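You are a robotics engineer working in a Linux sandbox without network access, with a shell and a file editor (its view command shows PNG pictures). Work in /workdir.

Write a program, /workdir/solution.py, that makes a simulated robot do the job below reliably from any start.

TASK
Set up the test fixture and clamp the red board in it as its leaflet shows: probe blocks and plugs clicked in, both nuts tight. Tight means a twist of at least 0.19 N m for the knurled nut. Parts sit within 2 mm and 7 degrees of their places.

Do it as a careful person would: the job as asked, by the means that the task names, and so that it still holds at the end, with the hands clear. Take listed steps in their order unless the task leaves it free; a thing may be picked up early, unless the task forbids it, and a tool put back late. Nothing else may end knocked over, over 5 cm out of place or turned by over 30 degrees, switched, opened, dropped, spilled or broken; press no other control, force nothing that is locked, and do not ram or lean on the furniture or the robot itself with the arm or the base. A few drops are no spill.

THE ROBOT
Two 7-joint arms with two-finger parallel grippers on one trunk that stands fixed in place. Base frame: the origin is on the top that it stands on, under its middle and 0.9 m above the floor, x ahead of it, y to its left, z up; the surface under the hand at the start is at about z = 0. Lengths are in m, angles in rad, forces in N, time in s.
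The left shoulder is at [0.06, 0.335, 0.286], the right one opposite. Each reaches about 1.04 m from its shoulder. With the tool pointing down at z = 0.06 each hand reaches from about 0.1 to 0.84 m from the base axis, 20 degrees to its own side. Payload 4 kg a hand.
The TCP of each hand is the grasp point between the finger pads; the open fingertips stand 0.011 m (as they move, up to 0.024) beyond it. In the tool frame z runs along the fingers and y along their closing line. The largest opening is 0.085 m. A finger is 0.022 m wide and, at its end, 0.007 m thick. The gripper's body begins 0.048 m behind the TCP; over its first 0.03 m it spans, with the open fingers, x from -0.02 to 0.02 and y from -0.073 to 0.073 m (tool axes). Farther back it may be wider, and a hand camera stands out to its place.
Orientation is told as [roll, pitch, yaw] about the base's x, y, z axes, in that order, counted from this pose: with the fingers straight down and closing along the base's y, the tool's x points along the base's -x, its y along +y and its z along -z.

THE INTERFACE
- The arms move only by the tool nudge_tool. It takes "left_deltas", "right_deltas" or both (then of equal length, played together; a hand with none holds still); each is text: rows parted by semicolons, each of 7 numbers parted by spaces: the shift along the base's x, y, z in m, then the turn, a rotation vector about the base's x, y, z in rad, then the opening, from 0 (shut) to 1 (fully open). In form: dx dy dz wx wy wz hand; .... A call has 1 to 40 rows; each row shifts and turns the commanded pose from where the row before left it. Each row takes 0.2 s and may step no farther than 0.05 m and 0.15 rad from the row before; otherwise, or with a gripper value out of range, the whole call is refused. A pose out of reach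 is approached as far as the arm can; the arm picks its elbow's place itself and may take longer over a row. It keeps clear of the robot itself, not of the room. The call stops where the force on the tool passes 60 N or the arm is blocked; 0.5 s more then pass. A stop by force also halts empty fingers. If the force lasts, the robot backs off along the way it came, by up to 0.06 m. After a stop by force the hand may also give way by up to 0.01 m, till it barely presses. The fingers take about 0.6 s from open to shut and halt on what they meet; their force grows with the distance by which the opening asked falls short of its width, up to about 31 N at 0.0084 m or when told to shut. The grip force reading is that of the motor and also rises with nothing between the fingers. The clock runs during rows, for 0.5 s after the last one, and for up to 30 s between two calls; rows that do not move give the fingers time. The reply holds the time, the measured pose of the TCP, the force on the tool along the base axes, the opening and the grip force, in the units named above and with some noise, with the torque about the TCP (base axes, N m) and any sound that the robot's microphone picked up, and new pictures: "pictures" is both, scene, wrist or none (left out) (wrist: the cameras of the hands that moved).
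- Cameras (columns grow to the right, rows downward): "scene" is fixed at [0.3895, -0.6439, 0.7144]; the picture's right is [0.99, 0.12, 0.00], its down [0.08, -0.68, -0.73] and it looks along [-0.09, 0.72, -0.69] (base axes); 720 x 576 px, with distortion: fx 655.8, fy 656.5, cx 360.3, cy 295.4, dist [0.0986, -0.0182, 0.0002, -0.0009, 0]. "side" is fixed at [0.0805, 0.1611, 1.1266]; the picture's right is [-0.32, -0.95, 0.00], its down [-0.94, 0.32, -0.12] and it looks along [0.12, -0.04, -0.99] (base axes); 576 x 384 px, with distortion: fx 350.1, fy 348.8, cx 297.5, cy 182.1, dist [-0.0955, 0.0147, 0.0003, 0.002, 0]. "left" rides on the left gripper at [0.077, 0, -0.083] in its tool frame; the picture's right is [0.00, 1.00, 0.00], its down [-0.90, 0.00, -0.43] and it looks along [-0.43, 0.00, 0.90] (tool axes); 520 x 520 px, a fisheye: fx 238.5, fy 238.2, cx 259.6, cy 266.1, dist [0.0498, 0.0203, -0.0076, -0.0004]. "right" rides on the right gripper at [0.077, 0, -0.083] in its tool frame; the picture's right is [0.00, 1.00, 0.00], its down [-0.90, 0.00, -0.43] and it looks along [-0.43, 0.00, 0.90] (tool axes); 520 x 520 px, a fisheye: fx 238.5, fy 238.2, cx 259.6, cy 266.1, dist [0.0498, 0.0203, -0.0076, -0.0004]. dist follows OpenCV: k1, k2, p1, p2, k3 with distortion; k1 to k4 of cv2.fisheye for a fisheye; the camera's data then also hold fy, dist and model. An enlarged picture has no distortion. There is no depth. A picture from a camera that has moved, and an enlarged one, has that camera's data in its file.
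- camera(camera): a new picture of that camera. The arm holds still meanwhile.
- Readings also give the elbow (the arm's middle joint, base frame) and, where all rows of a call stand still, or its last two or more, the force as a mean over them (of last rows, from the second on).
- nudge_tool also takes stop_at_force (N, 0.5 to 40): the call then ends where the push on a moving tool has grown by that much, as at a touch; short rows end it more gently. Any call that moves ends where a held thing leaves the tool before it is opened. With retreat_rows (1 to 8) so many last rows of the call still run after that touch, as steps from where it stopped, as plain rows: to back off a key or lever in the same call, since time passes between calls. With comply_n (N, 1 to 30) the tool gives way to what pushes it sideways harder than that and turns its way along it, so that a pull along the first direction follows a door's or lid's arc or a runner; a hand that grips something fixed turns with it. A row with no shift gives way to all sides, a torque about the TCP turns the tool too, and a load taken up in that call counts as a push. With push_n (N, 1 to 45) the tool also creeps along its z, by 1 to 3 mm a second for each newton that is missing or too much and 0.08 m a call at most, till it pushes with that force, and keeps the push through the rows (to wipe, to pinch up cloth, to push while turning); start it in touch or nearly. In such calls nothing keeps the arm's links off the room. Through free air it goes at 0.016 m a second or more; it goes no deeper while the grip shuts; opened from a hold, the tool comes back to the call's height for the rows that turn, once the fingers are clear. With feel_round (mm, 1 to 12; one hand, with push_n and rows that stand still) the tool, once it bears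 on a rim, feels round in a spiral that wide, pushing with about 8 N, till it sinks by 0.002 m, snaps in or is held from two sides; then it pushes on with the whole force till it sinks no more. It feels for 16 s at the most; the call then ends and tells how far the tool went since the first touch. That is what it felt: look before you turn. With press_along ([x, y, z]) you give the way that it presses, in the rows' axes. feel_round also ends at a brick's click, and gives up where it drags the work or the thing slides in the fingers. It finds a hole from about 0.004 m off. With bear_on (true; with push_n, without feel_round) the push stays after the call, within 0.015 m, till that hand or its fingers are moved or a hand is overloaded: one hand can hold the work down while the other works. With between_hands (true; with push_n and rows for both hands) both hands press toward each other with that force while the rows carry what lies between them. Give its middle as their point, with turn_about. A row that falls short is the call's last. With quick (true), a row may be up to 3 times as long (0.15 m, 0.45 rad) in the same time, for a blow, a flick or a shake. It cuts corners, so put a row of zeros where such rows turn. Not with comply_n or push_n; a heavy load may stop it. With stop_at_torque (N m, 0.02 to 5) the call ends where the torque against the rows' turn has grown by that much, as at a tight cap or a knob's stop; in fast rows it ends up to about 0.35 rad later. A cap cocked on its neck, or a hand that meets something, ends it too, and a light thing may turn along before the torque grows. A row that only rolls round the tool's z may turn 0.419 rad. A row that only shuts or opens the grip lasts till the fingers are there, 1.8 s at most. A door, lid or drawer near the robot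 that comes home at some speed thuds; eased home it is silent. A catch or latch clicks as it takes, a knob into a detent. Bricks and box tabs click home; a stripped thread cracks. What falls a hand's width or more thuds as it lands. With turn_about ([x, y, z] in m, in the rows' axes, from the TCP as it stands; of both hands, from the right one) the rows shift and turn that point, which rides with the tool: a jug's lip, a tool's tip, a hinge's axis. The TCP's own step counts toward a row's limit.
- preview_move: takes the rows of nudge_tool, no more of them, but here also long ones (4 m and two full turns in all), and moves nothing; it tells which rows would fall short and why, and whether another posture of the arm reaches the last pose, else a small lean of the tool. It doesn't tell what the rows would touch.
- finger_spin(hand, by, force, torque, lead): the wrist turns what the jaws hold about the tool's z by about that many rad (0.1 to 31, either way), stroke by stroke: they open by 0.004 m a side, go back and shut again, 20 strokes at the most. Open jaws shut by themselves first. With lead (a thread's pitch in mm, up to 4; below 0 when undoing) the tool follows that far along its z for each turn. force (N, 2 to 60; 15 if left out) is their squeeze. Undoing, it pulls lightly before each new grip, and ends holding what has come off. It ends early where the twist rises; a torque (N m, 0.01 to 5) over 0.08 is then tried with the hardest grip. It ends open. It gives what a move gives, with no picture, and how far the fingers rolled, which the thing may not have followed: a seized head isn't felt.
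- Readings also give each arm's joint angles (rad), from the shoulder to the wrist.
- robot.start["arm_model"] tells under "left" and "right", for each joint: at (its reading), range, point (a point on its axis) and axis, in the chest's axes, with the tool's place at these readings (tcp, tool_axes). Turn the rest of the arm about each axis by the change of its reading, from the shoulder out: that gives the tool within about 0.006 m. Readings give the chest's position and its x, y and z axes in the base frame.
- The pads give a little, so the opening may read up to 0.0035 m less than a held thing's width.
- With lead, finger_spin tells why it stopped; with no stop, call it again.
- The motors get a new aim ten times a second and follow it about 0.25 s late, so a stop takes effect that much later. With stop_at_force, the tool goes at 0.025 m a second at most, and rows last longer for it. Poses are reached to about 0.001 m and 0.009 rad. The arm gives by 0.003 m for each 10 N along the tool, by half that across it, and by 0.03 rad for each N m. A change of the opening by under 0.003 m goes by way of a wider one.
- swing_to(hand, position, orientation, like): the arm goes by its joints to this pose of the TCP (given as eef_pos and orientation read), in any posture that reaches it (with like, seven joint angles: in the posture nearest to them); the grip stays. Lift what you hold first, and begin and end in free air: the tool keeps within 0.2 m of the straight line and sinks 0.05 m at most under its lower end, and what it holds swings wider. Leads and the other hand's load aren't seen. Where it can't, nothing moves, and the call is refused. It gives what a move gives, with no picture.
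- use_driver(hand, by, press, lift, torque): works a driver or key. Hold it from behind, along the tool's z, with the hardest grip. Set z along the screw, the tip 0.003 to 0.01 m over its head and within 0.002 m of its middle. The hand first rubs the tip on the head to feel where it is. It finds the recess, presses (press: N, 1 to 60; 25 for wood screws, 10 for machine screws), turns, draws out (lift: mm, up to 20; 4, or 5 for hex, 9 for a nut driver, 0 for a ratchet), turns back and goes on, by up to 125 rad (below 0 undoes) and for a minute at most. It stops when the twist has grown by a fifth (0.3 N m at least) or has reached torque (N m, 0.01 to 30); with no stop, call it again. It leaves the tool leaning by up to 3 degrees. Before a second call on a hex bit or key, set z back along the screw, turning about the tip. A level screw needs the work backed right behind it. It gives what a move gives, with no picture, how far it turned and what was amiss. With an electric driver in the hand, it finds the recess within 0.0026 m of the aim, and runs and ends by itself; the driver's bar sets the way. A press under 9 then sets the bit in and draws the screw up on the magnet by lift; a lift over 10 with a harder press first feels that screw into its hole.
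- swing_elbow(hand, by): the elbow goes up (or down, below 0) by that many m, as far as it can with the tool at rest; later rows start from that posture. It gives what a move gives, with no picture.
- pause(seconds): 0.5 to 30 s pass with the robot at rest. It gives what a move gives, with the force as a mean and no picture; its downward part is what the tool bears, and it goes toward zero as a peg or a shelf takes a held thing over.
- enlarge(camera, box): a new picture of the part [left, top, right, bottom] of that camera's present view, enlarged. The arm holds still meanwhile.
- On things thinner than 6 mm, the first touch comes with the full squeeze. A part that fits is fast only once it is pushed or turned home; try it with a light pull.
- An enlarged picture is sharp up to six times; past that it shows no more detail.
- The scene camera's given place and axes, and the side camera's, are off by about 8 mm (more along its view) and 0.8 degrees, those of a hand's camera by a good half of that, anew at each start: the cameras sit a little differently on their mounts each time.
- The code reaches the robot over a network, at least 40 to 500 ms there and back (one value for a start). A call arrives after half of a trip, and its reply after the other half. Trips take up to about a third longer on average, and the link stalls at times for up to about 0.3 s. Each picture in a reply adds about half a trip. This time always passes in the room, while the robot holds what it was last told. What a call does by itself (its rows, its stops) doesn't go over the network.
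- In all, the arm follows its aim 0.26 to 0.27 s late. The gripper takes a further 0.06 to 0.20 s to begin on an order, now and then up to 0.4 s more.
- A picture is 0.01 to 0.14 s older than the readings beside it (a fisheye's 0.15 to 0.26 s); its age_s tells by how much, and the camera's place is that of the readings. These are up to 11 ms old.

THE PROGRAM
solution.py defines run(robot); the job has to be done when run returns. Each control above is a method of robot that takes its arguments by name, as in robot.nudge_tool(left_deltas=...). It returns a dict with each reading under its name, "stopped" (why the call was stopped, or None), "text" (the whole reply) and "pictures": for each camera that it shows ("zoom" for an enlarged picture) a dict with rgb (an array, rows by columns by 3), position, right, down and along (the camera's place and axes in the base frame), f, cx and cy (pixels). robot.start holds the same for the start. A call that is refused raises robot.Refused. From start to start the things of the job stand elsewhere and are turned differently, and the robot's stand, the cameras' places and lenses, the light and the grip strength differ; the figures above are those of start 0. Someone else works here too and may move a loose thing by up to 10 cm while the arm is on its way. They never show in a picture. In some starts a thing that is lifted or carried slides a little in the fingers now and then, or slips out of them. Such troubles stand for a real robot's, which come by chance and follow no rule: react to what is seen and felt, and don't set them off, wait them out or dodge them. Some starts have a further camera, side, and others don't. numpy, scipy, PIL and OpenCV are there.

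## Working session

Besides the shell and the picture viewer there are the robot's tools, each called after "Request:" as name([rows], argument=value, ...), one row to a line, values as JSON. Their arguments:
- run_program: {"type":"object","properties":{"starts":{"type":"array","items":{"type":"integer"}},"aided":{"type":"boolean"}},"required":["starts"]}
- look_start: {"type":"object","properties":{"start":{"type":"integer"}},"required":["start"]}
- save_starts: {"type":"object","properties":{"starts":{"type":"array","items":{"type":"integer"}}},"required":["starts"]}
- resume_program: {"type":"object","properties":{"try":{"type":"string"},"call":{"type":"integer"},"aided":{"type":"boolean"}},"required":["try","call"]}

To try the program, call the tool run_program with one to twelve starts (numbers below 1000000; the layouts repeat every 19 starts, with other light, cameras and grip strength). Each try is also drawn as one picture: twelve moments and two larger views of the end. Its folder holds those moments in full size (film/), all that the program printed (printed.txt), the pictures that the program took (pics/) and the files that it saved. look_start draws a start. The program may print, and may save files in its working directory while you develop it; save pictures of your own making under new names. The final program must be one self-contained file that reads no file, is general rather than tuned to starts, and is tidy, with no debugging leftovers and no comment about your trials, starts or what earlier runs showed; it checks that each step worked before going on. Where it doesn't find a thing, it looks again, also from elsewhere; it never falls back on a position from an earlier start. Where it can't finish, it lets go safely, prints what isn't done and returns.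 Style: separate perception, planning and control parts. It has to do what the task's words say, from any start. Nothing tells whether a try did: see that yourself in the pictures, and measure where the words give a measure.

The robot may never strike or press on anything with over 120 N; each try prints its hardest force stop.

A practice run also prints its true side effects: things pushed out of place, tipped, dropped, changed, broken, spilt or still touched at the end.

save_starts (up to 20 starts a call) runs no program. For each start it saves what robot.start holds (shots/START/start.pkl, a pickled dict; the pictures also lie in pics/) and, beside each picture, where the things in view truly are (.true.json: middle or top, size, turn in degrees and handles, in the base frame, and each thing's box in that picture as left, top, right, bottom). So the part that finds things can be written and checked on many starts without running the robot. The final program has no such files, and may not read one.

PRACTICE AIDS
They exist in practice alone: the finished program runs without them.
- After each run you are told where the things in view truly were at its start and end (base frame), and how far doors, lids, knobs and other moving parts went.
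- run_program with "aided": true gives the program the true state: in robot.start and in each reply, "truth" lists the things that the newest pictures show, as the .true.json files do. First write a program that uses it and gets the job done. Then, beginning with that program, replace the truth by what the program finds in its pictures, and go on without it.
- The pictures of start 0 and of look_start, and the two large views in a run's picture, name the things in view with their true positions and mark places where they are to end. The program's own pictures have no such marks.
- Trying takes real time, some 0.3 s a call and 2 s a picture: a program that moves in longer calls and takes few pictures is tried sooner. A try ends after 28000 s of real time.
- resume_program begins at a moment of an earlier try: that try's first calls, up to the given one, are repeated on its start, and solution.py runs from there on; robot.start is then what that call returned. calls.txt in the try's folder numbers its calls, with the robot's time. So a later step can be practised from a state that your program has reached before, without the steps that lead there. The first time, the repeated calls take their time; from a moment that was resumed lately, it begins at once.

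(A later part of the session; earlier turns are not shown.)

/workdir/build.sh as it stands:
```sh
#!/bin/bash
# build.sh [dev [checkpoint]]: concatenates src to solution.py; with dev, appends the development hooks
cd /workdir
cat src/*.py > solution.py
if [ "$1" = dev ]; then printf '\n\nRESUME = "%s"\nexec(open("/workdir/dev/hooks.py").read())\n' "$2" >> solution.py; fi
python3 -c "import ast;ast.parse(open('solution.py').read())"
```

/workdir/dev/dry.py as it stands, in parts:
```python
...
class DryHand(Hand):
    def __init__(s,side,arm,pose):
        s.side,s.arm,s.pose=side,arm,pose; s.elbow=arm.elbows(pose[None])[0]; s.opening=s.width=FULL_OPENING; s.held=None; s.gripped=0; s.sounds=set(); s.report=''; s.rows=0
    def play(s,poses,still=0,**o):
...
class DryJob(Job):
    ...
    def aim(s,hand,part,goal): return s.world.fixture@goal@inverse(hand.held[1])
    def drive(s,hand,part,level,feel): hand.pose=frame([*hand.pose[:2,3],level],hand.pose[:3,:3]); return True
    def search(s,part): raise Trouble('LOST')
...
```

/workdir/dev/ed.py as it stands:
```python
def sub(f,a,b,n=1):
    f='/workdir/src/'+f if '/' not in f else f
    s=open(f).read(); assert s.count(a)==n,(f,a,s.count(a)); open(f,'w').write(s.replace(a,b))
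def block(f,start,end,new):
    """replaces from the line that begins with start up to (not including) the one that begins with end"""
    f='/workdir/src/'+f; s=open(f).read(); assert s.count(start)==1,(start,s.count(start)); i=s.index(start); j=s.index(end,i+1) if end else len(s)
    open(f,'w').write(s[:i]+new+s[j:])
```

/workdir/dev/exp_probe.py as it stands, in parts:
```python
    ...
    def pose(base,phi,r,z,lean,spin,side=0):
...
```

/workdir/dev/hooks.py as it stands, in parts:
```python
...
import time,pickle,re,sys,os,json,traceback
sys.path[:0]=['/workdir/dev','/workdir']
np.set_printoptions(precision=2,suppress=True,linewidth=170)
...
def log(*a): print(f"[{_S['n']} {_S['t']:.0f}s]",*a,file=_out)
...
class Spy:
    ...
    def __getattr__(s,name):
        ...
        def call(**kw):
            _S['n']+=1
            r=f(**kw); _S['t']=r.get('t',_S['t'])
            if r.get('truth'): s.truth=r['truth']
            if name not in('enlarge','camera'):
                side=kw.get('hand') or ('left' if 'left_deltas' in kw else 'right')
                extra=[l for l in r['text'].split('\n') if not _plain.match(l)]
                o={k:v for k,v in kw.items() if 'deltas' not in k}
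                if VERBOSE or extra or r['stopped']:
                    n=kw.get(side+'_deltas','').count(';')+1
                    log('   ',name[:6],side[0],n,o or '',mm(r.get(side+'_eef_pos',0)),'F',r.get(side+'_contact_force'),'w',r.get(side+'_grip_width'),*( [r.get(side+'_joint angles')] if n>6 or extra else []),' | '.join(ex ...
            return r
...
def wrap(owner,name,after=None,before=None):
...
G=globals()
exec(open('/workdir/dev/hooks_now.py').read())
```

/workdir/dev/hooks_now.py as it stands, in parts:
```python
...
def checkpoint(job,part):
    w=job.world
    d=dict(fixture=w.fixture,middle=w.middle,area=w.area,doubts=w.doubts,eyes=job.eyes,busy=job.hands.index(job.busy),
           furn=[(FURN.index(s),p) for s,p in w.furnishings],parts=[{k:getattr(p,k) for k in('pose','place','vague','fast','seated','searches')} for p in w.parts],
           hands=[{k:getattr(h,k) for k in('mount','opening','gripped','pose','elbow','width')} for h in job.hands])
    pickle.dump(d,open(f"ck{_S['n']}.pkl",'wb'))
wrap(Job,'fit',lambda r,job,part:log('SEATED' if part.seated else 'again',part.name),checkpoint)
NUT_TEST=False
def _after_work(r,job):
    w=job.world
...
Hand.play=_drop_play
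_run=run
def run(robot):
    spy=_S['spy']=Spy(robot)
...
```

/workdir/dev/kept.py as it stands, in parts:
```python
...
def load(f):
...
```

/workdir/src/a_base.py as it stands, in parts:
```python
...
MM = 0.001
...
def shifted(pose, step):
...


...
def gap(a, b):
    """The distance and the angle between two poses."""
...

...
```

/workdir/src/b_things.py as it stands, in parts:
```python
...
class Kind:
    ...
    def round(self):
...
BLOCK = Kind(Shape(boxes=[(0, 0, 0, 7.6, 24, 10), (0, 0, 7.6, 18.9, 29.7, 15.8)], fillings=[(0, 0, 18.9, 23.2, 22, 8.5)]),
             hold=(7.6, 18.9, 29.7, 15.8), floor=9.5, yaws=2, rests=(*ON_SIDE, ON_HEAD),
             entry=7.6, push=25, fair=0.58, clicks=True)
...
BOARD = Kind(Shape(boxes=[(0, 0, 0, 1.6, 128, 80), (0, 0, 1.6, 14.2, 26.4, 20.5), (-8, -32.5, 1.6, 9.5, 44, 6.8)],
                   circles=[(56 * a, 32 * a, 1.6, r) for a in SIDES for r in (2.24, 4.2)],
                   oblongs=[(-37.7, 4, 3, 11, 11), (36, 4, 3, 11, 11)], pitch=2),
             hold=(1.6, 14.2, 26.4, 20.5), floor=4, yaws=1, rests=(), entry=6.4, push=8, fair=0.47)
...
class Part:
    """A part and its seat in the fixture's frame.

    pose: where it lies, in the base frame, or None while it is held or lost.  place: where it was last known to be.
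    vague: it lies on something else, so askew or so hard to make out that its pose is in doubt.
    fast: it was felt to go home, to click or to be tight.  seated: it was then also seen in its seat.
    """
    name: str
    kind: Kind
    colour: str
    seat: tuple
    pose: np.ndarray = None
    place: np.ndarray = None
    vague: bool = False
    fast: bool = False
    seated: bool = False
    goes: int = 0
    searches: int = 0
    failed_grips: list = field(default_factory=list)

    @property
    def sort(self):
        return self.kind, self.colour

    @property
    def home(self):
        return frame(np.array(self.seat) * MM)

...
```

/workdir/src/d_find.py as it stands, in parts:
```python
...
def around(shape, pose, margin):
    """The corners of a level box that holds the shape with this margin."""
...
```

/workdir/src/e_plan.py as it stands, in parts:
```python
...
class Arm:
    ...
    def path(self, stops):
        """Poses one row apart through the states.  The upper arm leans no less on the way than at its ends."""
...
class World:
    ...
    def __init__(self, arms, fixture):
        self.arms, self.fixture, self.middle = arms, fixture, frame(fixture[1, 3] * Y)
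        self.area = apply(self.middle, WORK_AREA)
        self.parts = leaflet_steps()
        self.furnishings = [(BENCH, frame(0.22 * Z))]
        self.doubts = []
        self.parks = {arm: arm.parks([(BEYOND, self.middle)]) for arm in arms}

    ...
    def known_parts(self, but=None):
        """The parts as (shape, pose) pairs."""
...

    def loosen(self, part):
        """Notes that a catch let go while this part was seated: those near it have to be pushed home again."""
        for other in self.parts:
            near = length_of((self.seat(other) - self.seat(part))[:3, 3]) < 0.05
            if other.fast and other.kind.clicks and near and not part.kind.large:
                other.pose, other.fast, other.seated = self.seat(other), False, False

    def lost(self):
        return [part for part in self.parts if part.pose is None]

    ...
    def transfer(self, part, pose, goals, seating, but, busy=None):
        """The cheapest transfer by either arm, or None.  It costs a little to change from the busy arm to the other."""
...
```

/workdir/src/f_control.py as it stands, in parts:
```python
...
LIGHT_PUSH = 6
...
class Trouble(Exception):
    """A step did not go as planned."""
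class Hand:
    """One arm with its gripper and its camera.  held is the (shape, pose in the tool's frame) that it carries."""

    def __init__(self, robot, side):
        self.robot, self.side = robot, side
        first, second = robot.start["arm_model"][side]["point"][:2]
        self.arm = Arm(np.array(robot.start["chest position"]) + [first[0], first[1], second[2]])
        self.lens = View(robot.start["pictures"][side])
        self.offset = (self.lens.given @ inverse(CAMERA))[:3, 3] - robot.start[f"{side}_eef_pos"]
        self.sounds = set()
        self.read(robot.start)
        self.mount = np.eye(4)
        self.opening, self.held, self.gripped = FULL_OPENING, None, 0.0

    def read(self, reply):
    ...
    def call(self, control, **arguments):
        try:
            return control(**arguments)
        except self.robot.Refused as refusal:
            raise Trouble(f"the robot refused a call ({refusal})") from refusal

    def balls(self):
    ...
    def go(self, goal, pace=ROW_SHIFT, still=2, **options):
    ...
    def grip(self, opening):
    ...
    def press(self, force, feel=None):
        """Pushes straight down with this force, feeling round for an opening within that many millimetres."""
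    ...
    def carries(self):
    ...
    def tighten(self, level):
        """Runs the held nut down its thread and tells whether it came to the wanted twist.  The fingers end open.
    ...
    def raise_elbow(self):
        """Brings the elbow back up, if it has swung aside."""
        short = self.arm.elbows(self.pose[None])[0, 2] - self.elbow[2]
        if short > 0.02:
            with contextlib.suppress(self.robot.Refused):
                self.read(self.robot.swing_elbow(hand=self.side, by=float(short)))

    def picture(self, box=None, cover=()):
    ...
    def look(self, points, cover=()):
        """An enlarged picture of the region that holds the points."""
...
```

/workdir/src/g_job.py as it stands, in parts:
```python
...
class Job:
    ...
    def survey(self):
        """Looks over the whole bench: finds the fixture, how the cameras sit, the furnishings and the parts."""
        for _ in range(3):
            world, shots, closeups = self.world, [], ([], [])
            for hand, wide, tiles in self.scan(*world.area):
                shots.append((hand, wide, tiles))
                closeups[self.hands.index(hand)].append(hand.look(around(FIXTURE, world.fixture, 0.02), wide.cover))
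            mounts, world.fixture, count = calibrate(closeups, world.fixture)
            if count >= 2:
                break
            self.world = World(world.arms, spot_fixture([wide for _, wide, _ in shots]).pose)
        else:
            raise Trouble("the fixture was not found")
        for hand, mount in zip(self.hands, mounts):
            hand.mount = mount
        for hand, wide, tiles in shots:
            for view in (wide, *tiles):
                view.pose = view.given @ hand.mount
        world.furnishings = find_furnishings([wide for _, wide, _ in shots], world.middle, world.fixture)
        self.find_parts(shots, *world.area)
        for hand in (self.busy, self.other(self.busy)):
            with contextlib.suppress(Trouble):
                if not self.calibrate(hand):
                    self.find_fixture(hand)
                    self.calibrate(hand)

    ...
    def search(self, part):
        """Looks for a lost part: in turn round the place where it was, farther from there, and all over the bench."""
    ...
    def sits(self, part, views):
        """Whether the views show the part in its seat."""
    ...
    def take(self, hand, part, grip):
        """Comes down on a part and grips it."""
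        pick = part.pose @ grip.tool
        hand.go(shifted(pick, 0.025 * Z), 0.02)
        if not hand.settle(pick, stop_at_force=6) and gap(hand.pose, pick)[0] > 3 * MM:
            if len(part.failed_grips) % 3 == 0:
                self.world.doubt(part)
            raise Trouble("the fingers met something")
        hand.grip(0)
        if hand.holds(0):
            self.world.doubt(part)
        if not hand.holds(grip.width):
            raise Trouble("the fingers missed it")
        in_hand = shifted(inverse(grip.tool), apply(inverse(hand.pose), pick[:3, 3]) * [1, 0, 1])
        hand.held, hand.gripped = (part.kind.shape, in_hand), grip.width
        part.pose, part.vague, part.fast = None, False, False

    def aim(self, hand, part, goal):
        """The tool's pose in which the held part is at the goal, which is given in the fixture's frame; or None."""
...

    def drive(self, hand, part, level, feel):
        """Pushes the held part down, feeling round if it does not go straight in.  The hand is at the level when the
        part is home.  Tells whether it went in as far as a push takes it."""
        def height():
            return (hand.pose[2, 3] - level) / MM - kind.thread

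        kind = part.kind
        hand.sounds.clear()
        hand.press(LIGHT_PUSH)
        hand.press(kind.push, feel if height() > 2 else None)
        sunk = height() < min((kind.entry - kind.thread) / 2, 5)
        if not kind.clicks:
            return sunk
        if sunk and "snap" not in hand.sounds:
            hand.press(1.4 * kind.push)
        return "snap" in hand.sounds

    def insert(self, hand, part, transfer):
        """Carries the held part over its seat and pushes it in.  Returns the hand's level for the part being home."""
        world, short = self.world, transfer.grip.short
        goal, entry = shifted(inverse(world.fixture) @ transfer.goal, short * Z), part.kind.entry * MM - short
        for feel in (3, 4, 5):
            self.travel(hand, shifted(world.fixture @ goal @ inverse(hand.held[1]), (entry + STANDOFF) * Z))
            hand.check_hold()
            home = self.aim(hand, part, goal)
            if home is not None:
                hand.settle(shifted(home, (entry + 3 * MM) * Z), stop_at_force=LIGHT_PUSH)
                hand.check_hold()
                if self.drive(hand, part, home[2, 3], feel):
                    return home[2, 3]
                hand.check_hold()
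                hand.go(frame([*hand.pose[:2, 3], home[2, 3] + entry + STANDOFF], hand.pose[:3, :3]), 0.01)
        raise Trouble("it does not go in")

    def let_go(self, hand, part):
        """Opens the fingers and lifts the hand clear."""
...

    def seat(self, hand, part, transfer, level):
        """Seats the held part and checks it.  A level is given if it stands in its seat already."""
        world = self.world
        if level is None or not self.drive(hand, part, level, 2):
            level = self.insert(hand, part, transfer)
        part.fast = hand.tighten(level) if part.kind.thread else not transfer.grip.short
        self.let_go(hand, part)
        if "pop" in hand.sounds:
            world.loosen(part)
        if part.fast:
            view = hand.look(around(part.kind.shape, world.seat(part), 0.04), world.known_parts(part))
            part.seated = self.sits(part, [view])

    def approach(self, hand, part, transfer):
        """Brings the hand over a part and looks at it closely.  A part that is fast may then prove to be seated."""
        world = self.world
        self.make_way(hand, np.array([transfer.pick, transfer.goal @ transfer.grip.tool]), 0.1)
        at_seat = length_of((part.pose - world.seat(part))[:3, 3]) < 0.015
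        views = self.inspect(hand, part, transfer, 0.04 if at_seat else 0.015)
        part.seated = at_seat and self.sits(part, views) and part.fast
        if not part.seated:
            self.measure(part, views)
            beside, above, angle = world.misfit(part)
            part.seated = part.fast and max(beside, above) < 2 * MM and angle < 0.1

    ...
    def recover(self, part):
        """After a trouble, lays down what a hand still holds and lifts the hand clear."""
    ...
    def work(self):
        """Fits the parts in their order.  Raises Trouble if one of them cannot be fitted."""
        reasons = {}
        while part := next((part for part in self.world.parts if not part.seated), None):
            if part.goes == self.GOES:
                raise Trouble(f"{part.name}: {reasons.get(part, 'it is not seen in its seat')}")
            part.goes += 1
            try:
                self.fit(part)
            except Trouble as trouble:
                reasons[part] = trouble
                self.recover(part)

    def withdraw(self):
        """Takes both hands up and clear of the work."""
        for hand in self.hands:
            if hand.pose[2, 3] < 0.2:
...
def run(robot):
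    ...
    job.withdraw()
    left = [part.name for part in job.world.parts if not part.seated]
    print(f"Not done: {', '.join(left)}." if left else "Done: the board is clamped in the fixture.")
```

```bash
cd /workdir && cat > dev/pops.py <<'E'
import glob,re,sys
for f in sorted(f for r in sys.argv[1:] for f in glob.glob(f'/workdir/runs/{r}_*/out.txt')):
    cur='';n=0;ev=[];plans=0
    for l in open(f):
        m=re.search(r'PLAN (.*) ([LR]) (seat|STAGE) \S+ lean (\d+) (\d+) w (\S+)',l)
        if m: cur=f"{m[1]} {m[2]} {m[3]} {m[5]}"; plans+=1
        if 'heard' in l:
            n+=l.count('snap')-l.count('pop')
            if ('pop' in l or 'snap' in l) and not re.search('block|plug',cur): ev.append(f"\n      {cur}: {l.strip()[:210]}")
    if ev or (n!=6 and 'white plug' in cur): print(f.split('/')[3],n,cur,*ev)
E
python3 dev/pops.py 016 017 018 019 020 021 023 024 025; grep -h -o "heard: [a-z, ]*" runs/0*/out.txt | sort | uniq -c
```

```text
016_start6 5 white plug L seat 0 
      back locating pin L seat 45: [224 339s]     nudge_ l 1  [427.6  84.8  61.7] F [-0.2, 0.3, 0.7] w 0.0169 [-0.086, 1.117, -0.661, 1.367, 0.012, 1.278, 2.244] heard: pop
021_start54 4 front support post R STAGE 9 
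      back locating pin R seat 54: [475 933s]     nudge_ r 1  [248.7 227.   60.4] F [0.2, -0.1, 0.5] w 0.0177 [0.279, 1.23, -0.935, 1.733, -0.23, 0.276, 1.705] heard: pop
025_start132 7 white plug R seat 18 
      front locating pin L seat 18: [717 1240s]     nudge_ l 5 {'push_n': 10, 'press_along': [0, 0, -1], 'feel_round': 3} [246.1 481.5  65.5] F [0.2, 0.8, 1.3] w 0.0118 [-0.742, 0.508, 0.326, 2.328, -0.611, 0.688, -0.072] the left tool went since
     20 heard: pop
      4 heard: pop 
      1 heard: pop, pop
     69 heard: snap
    103 heard: snap 
     47 heard: thud
      3 heard: thud 
```

```bash
cd /workdir && cat > /tmp/e45.py <<'E'
import sys; sys.path.insert(0,'/workdir/dev')
from ed import *
# things
sub('b_things.py','''    fast: it was felt to go home, to click or to be tight.  seated: it was then also seen in its seat.
''','''    fast: it was felt to go home, to click or to be tight.  seated: it was then also seen in its seat.
    rechecks: how often it has been pushed home again in the search for a catch that let go.
''')
sub('b_things.py','''    searches: int = 0
''','''    searches: int = 0
    rechecks: int = 0
''')
# world
block('e_plan.py','    def loosen(self, part):','    def lost(self):','''    def check_catches(self, heard, last):
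        """If fewer catches were heard to hold than should, has a part near the last one pushed home again.

        Those that cannot be made good, as a probe block under the board, are counted as open.
        """
        caught = [part for part in self.parts if part.kind.clicks and part.seated]
        covered = any(part.kind is BOARD and part.seated for part in self.parts)
        suspects = [part for part in caught if part.rechecks < 2 and not (covered and part.kind is BLOCK)]
        if suspects and heard + self.open_catches < len(caught):
            part = min(suspects, key=lambda part: part.rechecks + gap(part.home, last.home)[0])
            part.pose, part.fast, part.seated = self.seat(part), False, False
            part.rechecks += 1
        else:
            self.open_catches = max(0, len(caught) - heard)
            for part in caught:
                part.rechecks = 0

''')
sub('e_plan.py','''        self.doubts = []
''','''        self.doubts, self.open_catches = [], 0
''')
# hand
sub('f_control.py','''    """One arm with its gripper and its camera.  held is the (shape, pose in the tool's frame) that it carries."""
''','''    """One arm with its gripper and its camera.

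    held: the (shape, pose in the tool's frame) that it carries.
    catches: how many more catches were heard to take than to let go.  clicks: the same, for the push at hand.
    """
''')
sub('f_control.py','''        self.sounds = set()
''','''        self.catches = self.clicks = 0
''')
sub('f_control.py','''        self.sounds.update(*(re.findall(r"\\w+", line) for line in self.report.splitlines() if "heard" in line))
''','')
sub('f_control.py','''            return control(**arguments)
        except self.robot.Refused as refusal:
            raise Trouble(f"the robot refused a call ({refusal})") from refusal
''','''            reply = control(**arguments)
        except self.robot.Refused as refusal:
            raise Trouble(f"the robot refused a call ({refusal})") from refusal
        sounds = " ".join(re.findall("heard:.*", reply["text"]))
        change = sounds.count("snap") - sounds.count("pop")
        self.catches, self.clicks = self.catches + change, self.clicks + change
        return reply
''')
sub('f_control.py','''            with contextlib.suppress(self.robot.Refused):
                self.read(self.robot.swing_elbow(hand=self.side, by=float(short)))
''','''            with contextlib.suppress(Trouble):
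                self.read(self.call(self.robot.swing_elbow, hand=self.side, by=float(short)))
''')
# job
sub('g_job.py','''        pick = part.pose @ grip.tool
        hand.go(shifted(pick, 0.025 * Z), 0.02)
''','''        pick, hand.clicks = part.pose @ grip.tool, 0
        hand.go(shifted(pick, 0.025 * Z), 0.02)
''')
block('g_job.py','    def drive(self, hand, part, level, feel):','    def insert(self','''    def drive(self, hand, part, level, feel):
        """Pushes the held part down, feeling round if it does not go straight in, and tells whether it went in.

        The hand is at the level when the part is home.  Only an upright hand pushes harder for a catch to take.
        """
        def height():
            return (hand.pose[2, 3] - level) / MM - kind.thread

        def clicked():
            return kind.clicks and hand.clicks > 0

        kind = part.kind
        hand.press(LIGHT_PUSH)
        if not clicked():
            hand.press(kind.push, feel if height() > 2 else None)
        sunk = height() < min((kind.entry - kind.thread) / 2, 5)
        if sunk and kind.clicks and not clicked() and hand.pose[2, 2] < -0.98:
            hand.press(1.4 * kind.push)
        return sunk or clicked()

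''')
sub('g_job.py','''            home = self.aim(hand, part, goal)
''','''            home, hand.clicks = self.aim(hand, part, goal), 0
''')
block('g_job.py','    def seat(self, hand, part, transfer, level):','    def approach(self','''    def seat(self, hand, part, transfer, level):
        """Seats the held part and checks it.  A level is given if it stands in its seat already.

        A part that does not click there is drawn out and put in anew, except at its first recheck.
        """
        world, kind = self.world, part.kind
        pushed = level is not None and self.drive(hand, part, level, 2)
        if pushed and part.rechecks == 1:
            hand.clicks = 1
        if not pushed or kind.clicks and hand.clicks < 1:
            level = self.insert(hand, part, transfer)
        fast = hand.tighten(level) if kind.thread else not transfer.grip.short
        self.let_go(hand, part)
        if kind.clicks and hand.clicks < 1:
            raise Trouble("its catch does not hold")
        if fast:
            view = hand.look(around(kind.shape, world.seat(part), 0.04), world.known_parts(part))
            part.fast, part.seated = True, self.sits(part, [view])

''')
sub('g_job.py','''                self.recover(part)

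    def withdraw''','''                self.recover(part)
            if part.seated:
                self.world.check_catches(sum(hand.catches for hand in self.hands), part)

    def withdraw''')
sub('g_job.py','''    left = [part.name for part in job.world.parts if not part.seated]
''','''    left = [part.name for part in job.world.parts if not part.seated]
    left += ["a catch that was heard to let go"] * job.world.open_catches
''')
# dev
sub('/workdir/dev/dry.py',"s.sounds=set();","s.clicks=s.catches=0;")
sub('/workdir/dev/dry.py',"hand.pose[:3,:3]); return True","hand.pose[:3,:3]); hand.clicks=1; return True")
sub('/workdir/dev/hooks.py',"            if name not in('enlarge','camera'):","            if name in('enlarge','camera') and 'heard' in r['text']: log('    look',re.findall('heard.*',r['text']))\n            if name not in('enlarge','camera'):")
sub('/workdir/dev/hooks_now.py',"'seated','searches')}","'seated','searches','rechecks')}")
sub('/workdir/dev/hooks_now.py',"('mount','opening',","('catches','mount','opening',")
sub('/workdir/dev/hooks_now.py',"NUT_TEST=False\n","wrap(World,'check_catches',lambda r,w,heard,last:(w.open_catches or any(p.rechecks for p in w.parts)) and log('CATCHES',heard,w.open_catches,[p.rechecks for p in w.parts if p.kind.clicks]))\nNUT_TEST=False\n")
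E
python3 /tmp/e45.py && ./build.sh dev && python3 dev/undef.py | grep -v "unused in"; grep -n "heard" runs/025_start132/printed.txt runs/025_start132/calls.txt | head -3; grep -n "sounds" src/*.py
```

```text
undefined []
unused ['run']
long lines []
src/f_control.py:48:        sounds = " ".join(re.findall("heard:.*", reply["text"]))
src/f_control.py:49:        change = sounds.count("snap") - sounds.count("pop")
```

```bash
cd /workdir && cat > /tmp/e46.py <<'E'
import sys; sys.path.insert(0,'/workdir/dev')
from ed import *
sub('e_plan.py','self.open_catches = max(0, len(caught) - heard)','self.open_catches = len(caught) - heard')
sub('/workdir/dev/hooks_now.py',"_run=run\n",'''FAKE_POP={6:'front support post',114:'white plug'}
def _fake(r,job,part):
    here=os.getcwd(); n=re.findall(r'start(\\d+)',here); _S.setdefault('cwd',None) or (log('cwd',here),_S.update(cwd=here))
    fx=job.world.middle[1,3]; key=next((k for k in FAKE_POP if abs(FIX_Y[k]-fx)<0.008),None)
    if part.seated and FAKE_POP.get(key)==part.name and not _S.get('faked'): _S['faked']=1; job.busy.catches-=1; log('FAKE POP')
FIX_Y={k:pickle.load(open(f'/workdir/dev/prep/fixy.pkl','rb'))[k%19] for k in FAKE_POP}
wrap(Job,'fit',_fake)
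_run=run
''')
E
python3 /tmp/e46.py; python3 - <<'E'
import pickle,glob,re
fy={}
for s in range(19): fy[s]=float(pickle.load(open(f'/workdir/dev/prep/{s}.pkl','rb'))[1][1,3])
print({k:round(v,3) for k,v in fy.items()})
for r in ('025_start114','025_start117','025_start132','016_start6'):
    f=sorted(glob.glob(f'/workdir/runs/{r}/ck*.pkl'))[0]; ck=pickle.load(open(f,'rb')); print(r,ck.get('middle',ck['fixture'])[1,3],ck['fixture'][:2,3])
pickle.dump(fy,open('/workdir/dev/prep/fixy.pkl','wb'))
E
```

```text
{0: 0.13, 1: 0.2, 2: 0.129, 3: 0.224, 4: 0.13, 5: 0.23, 6: 0.13, 7: 0.08, 8: 0.13, 9: 0.13, 10: 0.454, 11: 0.08, 12: 0.13, 13: 0.229, 14: 0.23, 15: 0.13, 16: 0.192, 17: 0.23, 18: 0.43}
025_start114 0.1200000000000001 [0.36094921 0.12978377]
025_start117 0.22000000000000008 [0.32010582 0.22451608]
025_start132 0.43000000000000016 [0.26149917 0.42530698]
016_start6 0.13000000000000012 [0.36221925 0.12925763]
```

```bash
cd /workdir && cat > /tmp/e47.py <<'E'
import sys; sys.path.insert(0,'/workdir/dev')
from ed import *
s=open('/workdir/dev/hooks_now.py').read(); i=s.index('FAKE_POP='); j=s.index('_run=run\n')
s=s[:i]+'''FAKE_POP=True
def _fake(r,job,part):
    y=job.world.middle[1,3]; name='front support post' if 0.11<y<0.125 else 'white plug' if 0.2<y<0.25 else None
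    if FAKE_POP and part.seated and name==part.name and not _S.get('faked'): _S['faked']=1; job.busy.catches-=1; log('FAKE POP')
wrap(Job,'fit',_fake)
'''+s[j:]
open('/workdir/dev/hooks_now.py','w').write(s)
E
python3 /tmp/e47.py; ./build.sh dev; rm -rf bak/src_026; cp -r src bak/src_026; cd dev; OMP_NUM_THREADS=1 python3 t23.py 0 5 | cut -c1-200
```

```text
5/0 rows 953 21s
  block[503 321]t0 L0.2/0/0 L0.2/0/0
  block[173 358]t0 R0.6/9/9 R0.2/0/0
  block[173 122]t0 R0.2/0/0 R0.2/0/0
  block[545 519]t0 L0.2/0/0 L0.2/0/0
  pin[239 267]t0 R0.1/0/0 R0.1/0/0
  pin[236 347]t0 R0.1/0/0 R0.1/0/0
  post[190 588]t0 L0.2/9/9 L0.1/0/0
  post[532 179]t0 L0.1/0/0 L0.1/0/0
  board[280   2]t1 L0.2/1/0 L0.2/0/0
  sleeve[501 221]t0 L0.1/0/0 L0.1/0/0
  sleeve[193 300]t0 R0.1/9/9 R0.1/0/0
  plate[454 -34]t0 R0.1/0/0 R0.1/0/0
  nut[246 220]t0 L0.2/0/0 L0.1/0/0
  nut[246 220]t0 R0.1/0/0 R0.1/0/0
  plug[ 68 133]t0 R0.9/18/18 R0.5/0/0
  plug[123 253]t0 R0.9/18/18 R0.5/0/0
```

```bash
cd /workdir && cat > /tmp/e48.py <<'E'
import sys; sys.path.insert(0,'/workdir/dev')
from ed import *
sub('g_job.py','''        fast = hand.tighten(level) if kind.thread else not transfer.grip.short
        self.let_go(hand, part)
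        if kind.clicks and hand.clicks < 1:
            raise Trouble("its catch does not hold")
        if fast:
            view = hand.look(around(kind.shape, world.seat(part), 0.04), world.known_parts(part))
            part.fast, part.seated = True, self.sits(part, [view])
''','''        part.fast = hand.tighten(level) if kind.thread else not transfer.grip.short
        self.let_go(hand, part)
        if kind.clicks and hand.clicks < 1:
            part.fast = False
            raise Trouble("its catch does not hold")
        if part.fast:
            view = hand.look(around(kind.shape, world.seat(part), 0.04), world.known_parts(part))
            part.seated = self.sits(part, [view])
''')
E
python3 /tmp/e48.py; ./build.sh dev; rm -rf bak/src_026; cp -r src bak/src_026; cd dev; OMP_NUM_THREADS=1 python3 t23.py 0 5 | cut -c1-200
```

```text
5/0 rows 731 15s
```

Request:
run_program(starts=[132,117,114,6], aided=true)

```text
start 132: the program ran to its end; ended at 847 s after 458 calls; force stops 0; side effects: none; picture: runs/026_start132/film.png
truly, at the start (base frame, m): test fixture middle [0.262, 0.43, 0.047], turned -90.0 degrees; locating pin middle [0.352, 0.782, 0.016], turned 98.0 degrees; support post middle [0.155, 0.772, 0.012], turned 72.0 degrees; stop sleeve middle [0.099, 0.749, 0.02], turned 158.0 degrees; locating pin middle [0.221, 0.767, 0.016], turned -57.0 degrees; support post middle [0.252, 0.261, 0.012], turned 53.0 degrees; stop sleeve middle [0.037, 0.645, 0.02], turned -61.0 degrees; sensor board middle [0.068, 0.477, 0.007], turned 173.0 degrees; pressure plate middle [0.323, 0.111, 0.026], turned -84.0 degrees; probe block middle [0.047, 0.706, 0.012], turned -113.0 degrees; probe block middle [0.375, 0.437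, 0.012], turned 109.0 degrees; probe block middle [0.089, 0.682, 0.012], turned 95.0 degrees; probe block middle [0.118, 0.613, 0.012], turned 110.0 degrees; knurled nut middle [0.304, 0.682, 0.021], turned -177.0 degrees; knurled nut middle [0.275, 0.783, 0.008], turned 160.0 degrees; coding plug middle [0.231, 0.017, 0.016], turned 89.0 degrees
truly, at the end (base frame, m): test fixture middle [0.262, 0.43, 0.047], turned -90.0 degrees; locating pin middle [0.352, 0.782, 0.016], turned 98.0 degrees; support post middle [0.155, 0.772, 0.012], turned 72.0 degrees; stop sleeve middle [0.099, 0.749, 0.02], turned 158.0 degrees; locating pin middle [0.221, 0.767, 0.016], turned -57.0 degrees; support post middle [0.252, 0.261, 0.012], turned 53.0 degrees; stop sleeve middle [0.037, 0.645, 0.02], turned -61.0 degrees; sensor board middle [0.068, 0.477, 0.007], turned 173.0 degrees; pressure plate middle [0.323, 0.111, 0.026], turned -84.0 degrees; probe block middle [0.299, 0.454, 0.04], turned 90.0 degrees; probe block middle [0.431, 0.45, 0.016], turned 10.0 degrees; probe block middle [0.089, 0.682, 0.012], turned 95.0 degrees; probe block middle [0.118, 0.613, 0.012], turned 110.0 degrees; knurled nut middle [0.304, 0.682, 0.021], turned -177.0 degrees; knurled nut middle [0.275, 0.783, 0.008], turned 160.0 degrees; coding plug middle [0.231, 0.017, 0.016], turned 89.0 degrees
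Stopped (yellow probe block: it was not found).
Not done: yellow probe block, blue probe block, orange probe block, front locating pin, back locating pin, back support post, front support post, red board, left stop sleeve, right stop sleeve, pressure plate, left knurled nut, right knurled nut, purple plug, white plug.

start 117: the program ran to its end; ended at 1834 s after 715 calls; force stops 0; side effects: none; picture: runs/026_start117/film.png
truly, at the start (base frame, m): test fixture middle [0.321, 0.224, 0.047], turned 15.0 degrees; locating pin middle [0.474, 0.247, 0.016], turned 139.0 degrees; support post middle [0.141, 0.508, 0.012], turned -160.0 degrees; stop sleeve middle [0.463, 0.568, 0.02], turned 126.0 degrees; locating pin middle [0.498, 0.47, 0.016], turned -170.0 degrees; support post middle [0.478, 0.354, 0.012], turned 180.0 degrees; stop sleeve middle [0.148, 0.262, 0.02], turned 5.0 degrees; sensor board middle [0.26, 0.009, 0.02], turned 108.0 degrees; pressure plate middle [0.504, -0.103, 0.026], turned -176.0 degrees; probe block middle [0.512, 0.54, 0.012], turned 135.0 degrees; probe block middle [0.364, 0.36, 0.012], turned -173.0 degrees; probe block middle [0.347, 0.561, 0.012], turned -128.0 degrees; probe block middle [0.494, 0.301, 0.012], turned 54.0 degrees; knurled nut middle [0.23, 0.477, 0.008], turned 109.0 degrees; knurled nut middle [0.376, 0.5, 0.021], turned -133.0 degrees; coding plug middle [0.092, -0.107, 0.016], turned -103.0 degrees
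truly, at the end (base frame, m): test fixture middle [0.321, 0.224, 0.047], turned 15.0 degrees; support post middle [0.254, 0.258, 0.039], turned 65.0 degrees; stop sleeve middle [0.228, 0.218, 0.056], turned 87.0 degrees; locating pin middle [0.362, 0.287, 0.043], turned 159.0 degrees; stop sleeve middle [0.405, 0.265, 0.056], turned -6.0 degrees; sensor board middle [0.317, 0.242, 0.059], turned 15.0 degrees; pressure plate middle [0.317, 0.241, 0.08], turned -165.0 degrees; probe block middle [0.288, 0.253, 0.04], turned 15.0 degrees; probe block middle [0.334, 0.266, 0.04], turned -165.0 degrees; probe block middle [0.298, 0.217, 0.04], turned -165.0 degrees; probe block middle [0.344, 0.229, 0.04], turned 15.0 degrees; knurled nut middle [0.227, 0.217, 0.091], turned 50.0 degrees; knurled nut middle [0.405, 0.265, 0.091], turned 159.0 degrees; coding plug middle [0.306, 0.151, 0.044], turned -164.0 degrees; loopback plug middle [0.371, 0.169, 0.044], turned -164.0 degrees; tooling plate middle [0.355, 0.465, 0.007], turned -90.0 degrees
Not done: a catch that was heard to let go.

start 114: the program ran to its end; ended at 1513 s after 803 calls; force stops 0; side effects: none; picture: runs/026_start114/film.png
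truly, at the start (base frame, m): test fixture middle [0.362, 0.13, 0.047], turned -90.0 degrees; locating pin middle [0.187, 0.433, 0.016], turned 60.0 degrees; support post middle [0.52, 0.1, 0.012], turned -79.0 degrees; stop sleeve middle [0.211, 0.211, 0.02], turned 11.0 degrees; locating pin middle [0.522, 0.25, 0.016], turned 171.0 degrees; support post middle [0.122, 0.143, 0.012], turned 179.0 degrees; stop sleeve middle [0.577, 0.427, 0.02], turned -85.0 degrees; sensor board middle [0.162, -0.025, 0.013], turned -114.0 degrees; pressure plate middle [0.418, -0.168, 0.026], turned -104.0 degrees; probe block middle [0.499, 0.059, 0.012], turned -79.0 degrees; probe block middle [0.242, 0.089, 0.012], turned -4.0 degrees; probe block middle [0.213, 0.147, 0.012], turned -152.0 degrees; probe block middle [0.079, 0.244, 0.012], turned 33.0 degrees; knurled nut middle [0.491, 0.311, 0.008], turned 101.0 degrees; knurled nut middle [0.401, 0.398, 0.021], turned -65.0 degrees; coding plug middle [0.093, -0.25, 0.016], turned 29.0 degrees
truly, at the end (base frame, m): test fixture middle [0.362, 0.13, 0.047], turned -90.0 degrees; locating pin middle [0.413, 0.074, 0.042], turned -169.0 degrees; support post middle [0.412, 0.186, 0.039], turned -65.0 degrees; stop sleeve middle [0.38, 0.222, 0.056], turned -5.0 degrees; locating pin middle [0.348, 0.186, 0.043], turned -161.0 degrees; support post middle [0.348, 0.074, 0.039], turned 120.0 degrees; stop sleeve middle [0.38, 0.038, 0.056], turned -145.0 degrees; sensor board middle [0.38, 0.131, 0.062], turned -89.0 degrees; pressure plate middle [0.38, 0.13, 0.082], turned -90.0 degrees; probe block middle [0.399, 0.154, 0.04], turned -90.0 degrees; probe block middle [0.399, 0.106, 0.04], turned -90.0 degrees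; probe block middle [0.361, 0.154, 0.04], turned -90.0 degrees; probe block middle [0.361, 0.106, 0.04], turned 90.0 degrees; knurled nut middle [0.38, 0.038, 0.096], turned 162.0 degrees; knurled nut middle [0.38, 0.222, 0.091], turned 59.0 degrees; coding plug middle [0.296, 0.164, 0.044], turned -90.0 degrees
Not done: a catch that was heard to let go.

start 6: the program ran to its end; ended at 1023 s after 915 calls; force stops 0; side effects: none; picture: runs/026_start6/film.png
truly, at the start (base frame, m): test fixture middle [0.362, 0.13, 0.047], turned -90.0 degrees; locating pin middle [0.566, 0.395, 0.016], turned -134.0 degrees; support post middle [0.169, 0.468, 0.012], turned -178.0 degrees; stop sleeve middle [0.191, 0.359, 0.02], turned 111.0 degrees; locating pin middle [0.473, 0.415, 0.006], turned -85.0 degrees; support post middle [0.377, 0.289, 0.012], turned -103.0 degrees; stop sleeve middle [0.144, 0.247, 0.02], turned 74.0 degrees; sensor board middle [0.166, -0.007, 0.014], turned -48.0 degrees; pressure plate middle [0.436, -0.145, 0.026], turned 56.0 degrees; probe block middle [0.483, 0.197, 0.012], turned -104.0 degrees; probe block middle [0.45, 0.278, 0.012], turned 109.0 degrees; probe block middle [0.142, 0.117, 0.012], turned 39.0 degrees; probe block middle [0.504, 0.152, 0.012], turned 1.0 degrees; knurled nut middle [0.221, 0.132, 0.008], turned -55.0 degrees; knurled nut middle [0.378, 0.459, 0.021], turned -46.0 degrees; coding plug middle [0.095, -0.124, 0.016], turned 163.0 degrees
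truly, at the end (base frame, m): test fixture middle [0.362, 0.13, 0.047], turned -90.0 degrees; locating pin middle [0.566, 0.395, 0.016], turned -134.0 degrees; support post middle [0.169, 0.468, 0.012], turned -178.0 degrees; stop sleeve middle [0.191, 0.359, 0.02], turned 111.0 degrees; locating pin middle [0.473, 0.415, 0.006], turned -85.0 degrees; support post middle [0.377, 0.289, 0.012], turned -103.0 degrees; stop sleeve middle [0.144, 0.247, 0.02], turned 74.0 degrees; sensor board middle [0.166, -0.007, 0.014], turned -48.0 degrees; pressure plate middle [0.436, -0.145, 0.026], turned 56.0 degrees; probe block middle [0.399, 0.154, 0.04], turned -90.0 degrees; probe block middle [0.399, 0.106, 0.04], turned 90.0 degrees; probe block middle [0.361, 0.154, 0.04], turned 90.0 degrees; probe block middle [0.311, 0.125, 0.038], turned -78.0 degrees; knurled nut middle [0.221, 0.132, 0.008], turned -55.0 degrees; knurled nut middle [0.378, 0.459, 0.021], turned -46.0 degrees; coding plug middle [0.095, -0.124, 0.016], turned 163.0 degrees
Stopped (orange probe block: it was not found).
Not done: orange probe block, front locating pin, back locating pin, back support post, front support post, red board, left stop sleeve, right stop sleeve, pressure plate, left knurled nut, right knurled nut, purple plug, white plug.
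```

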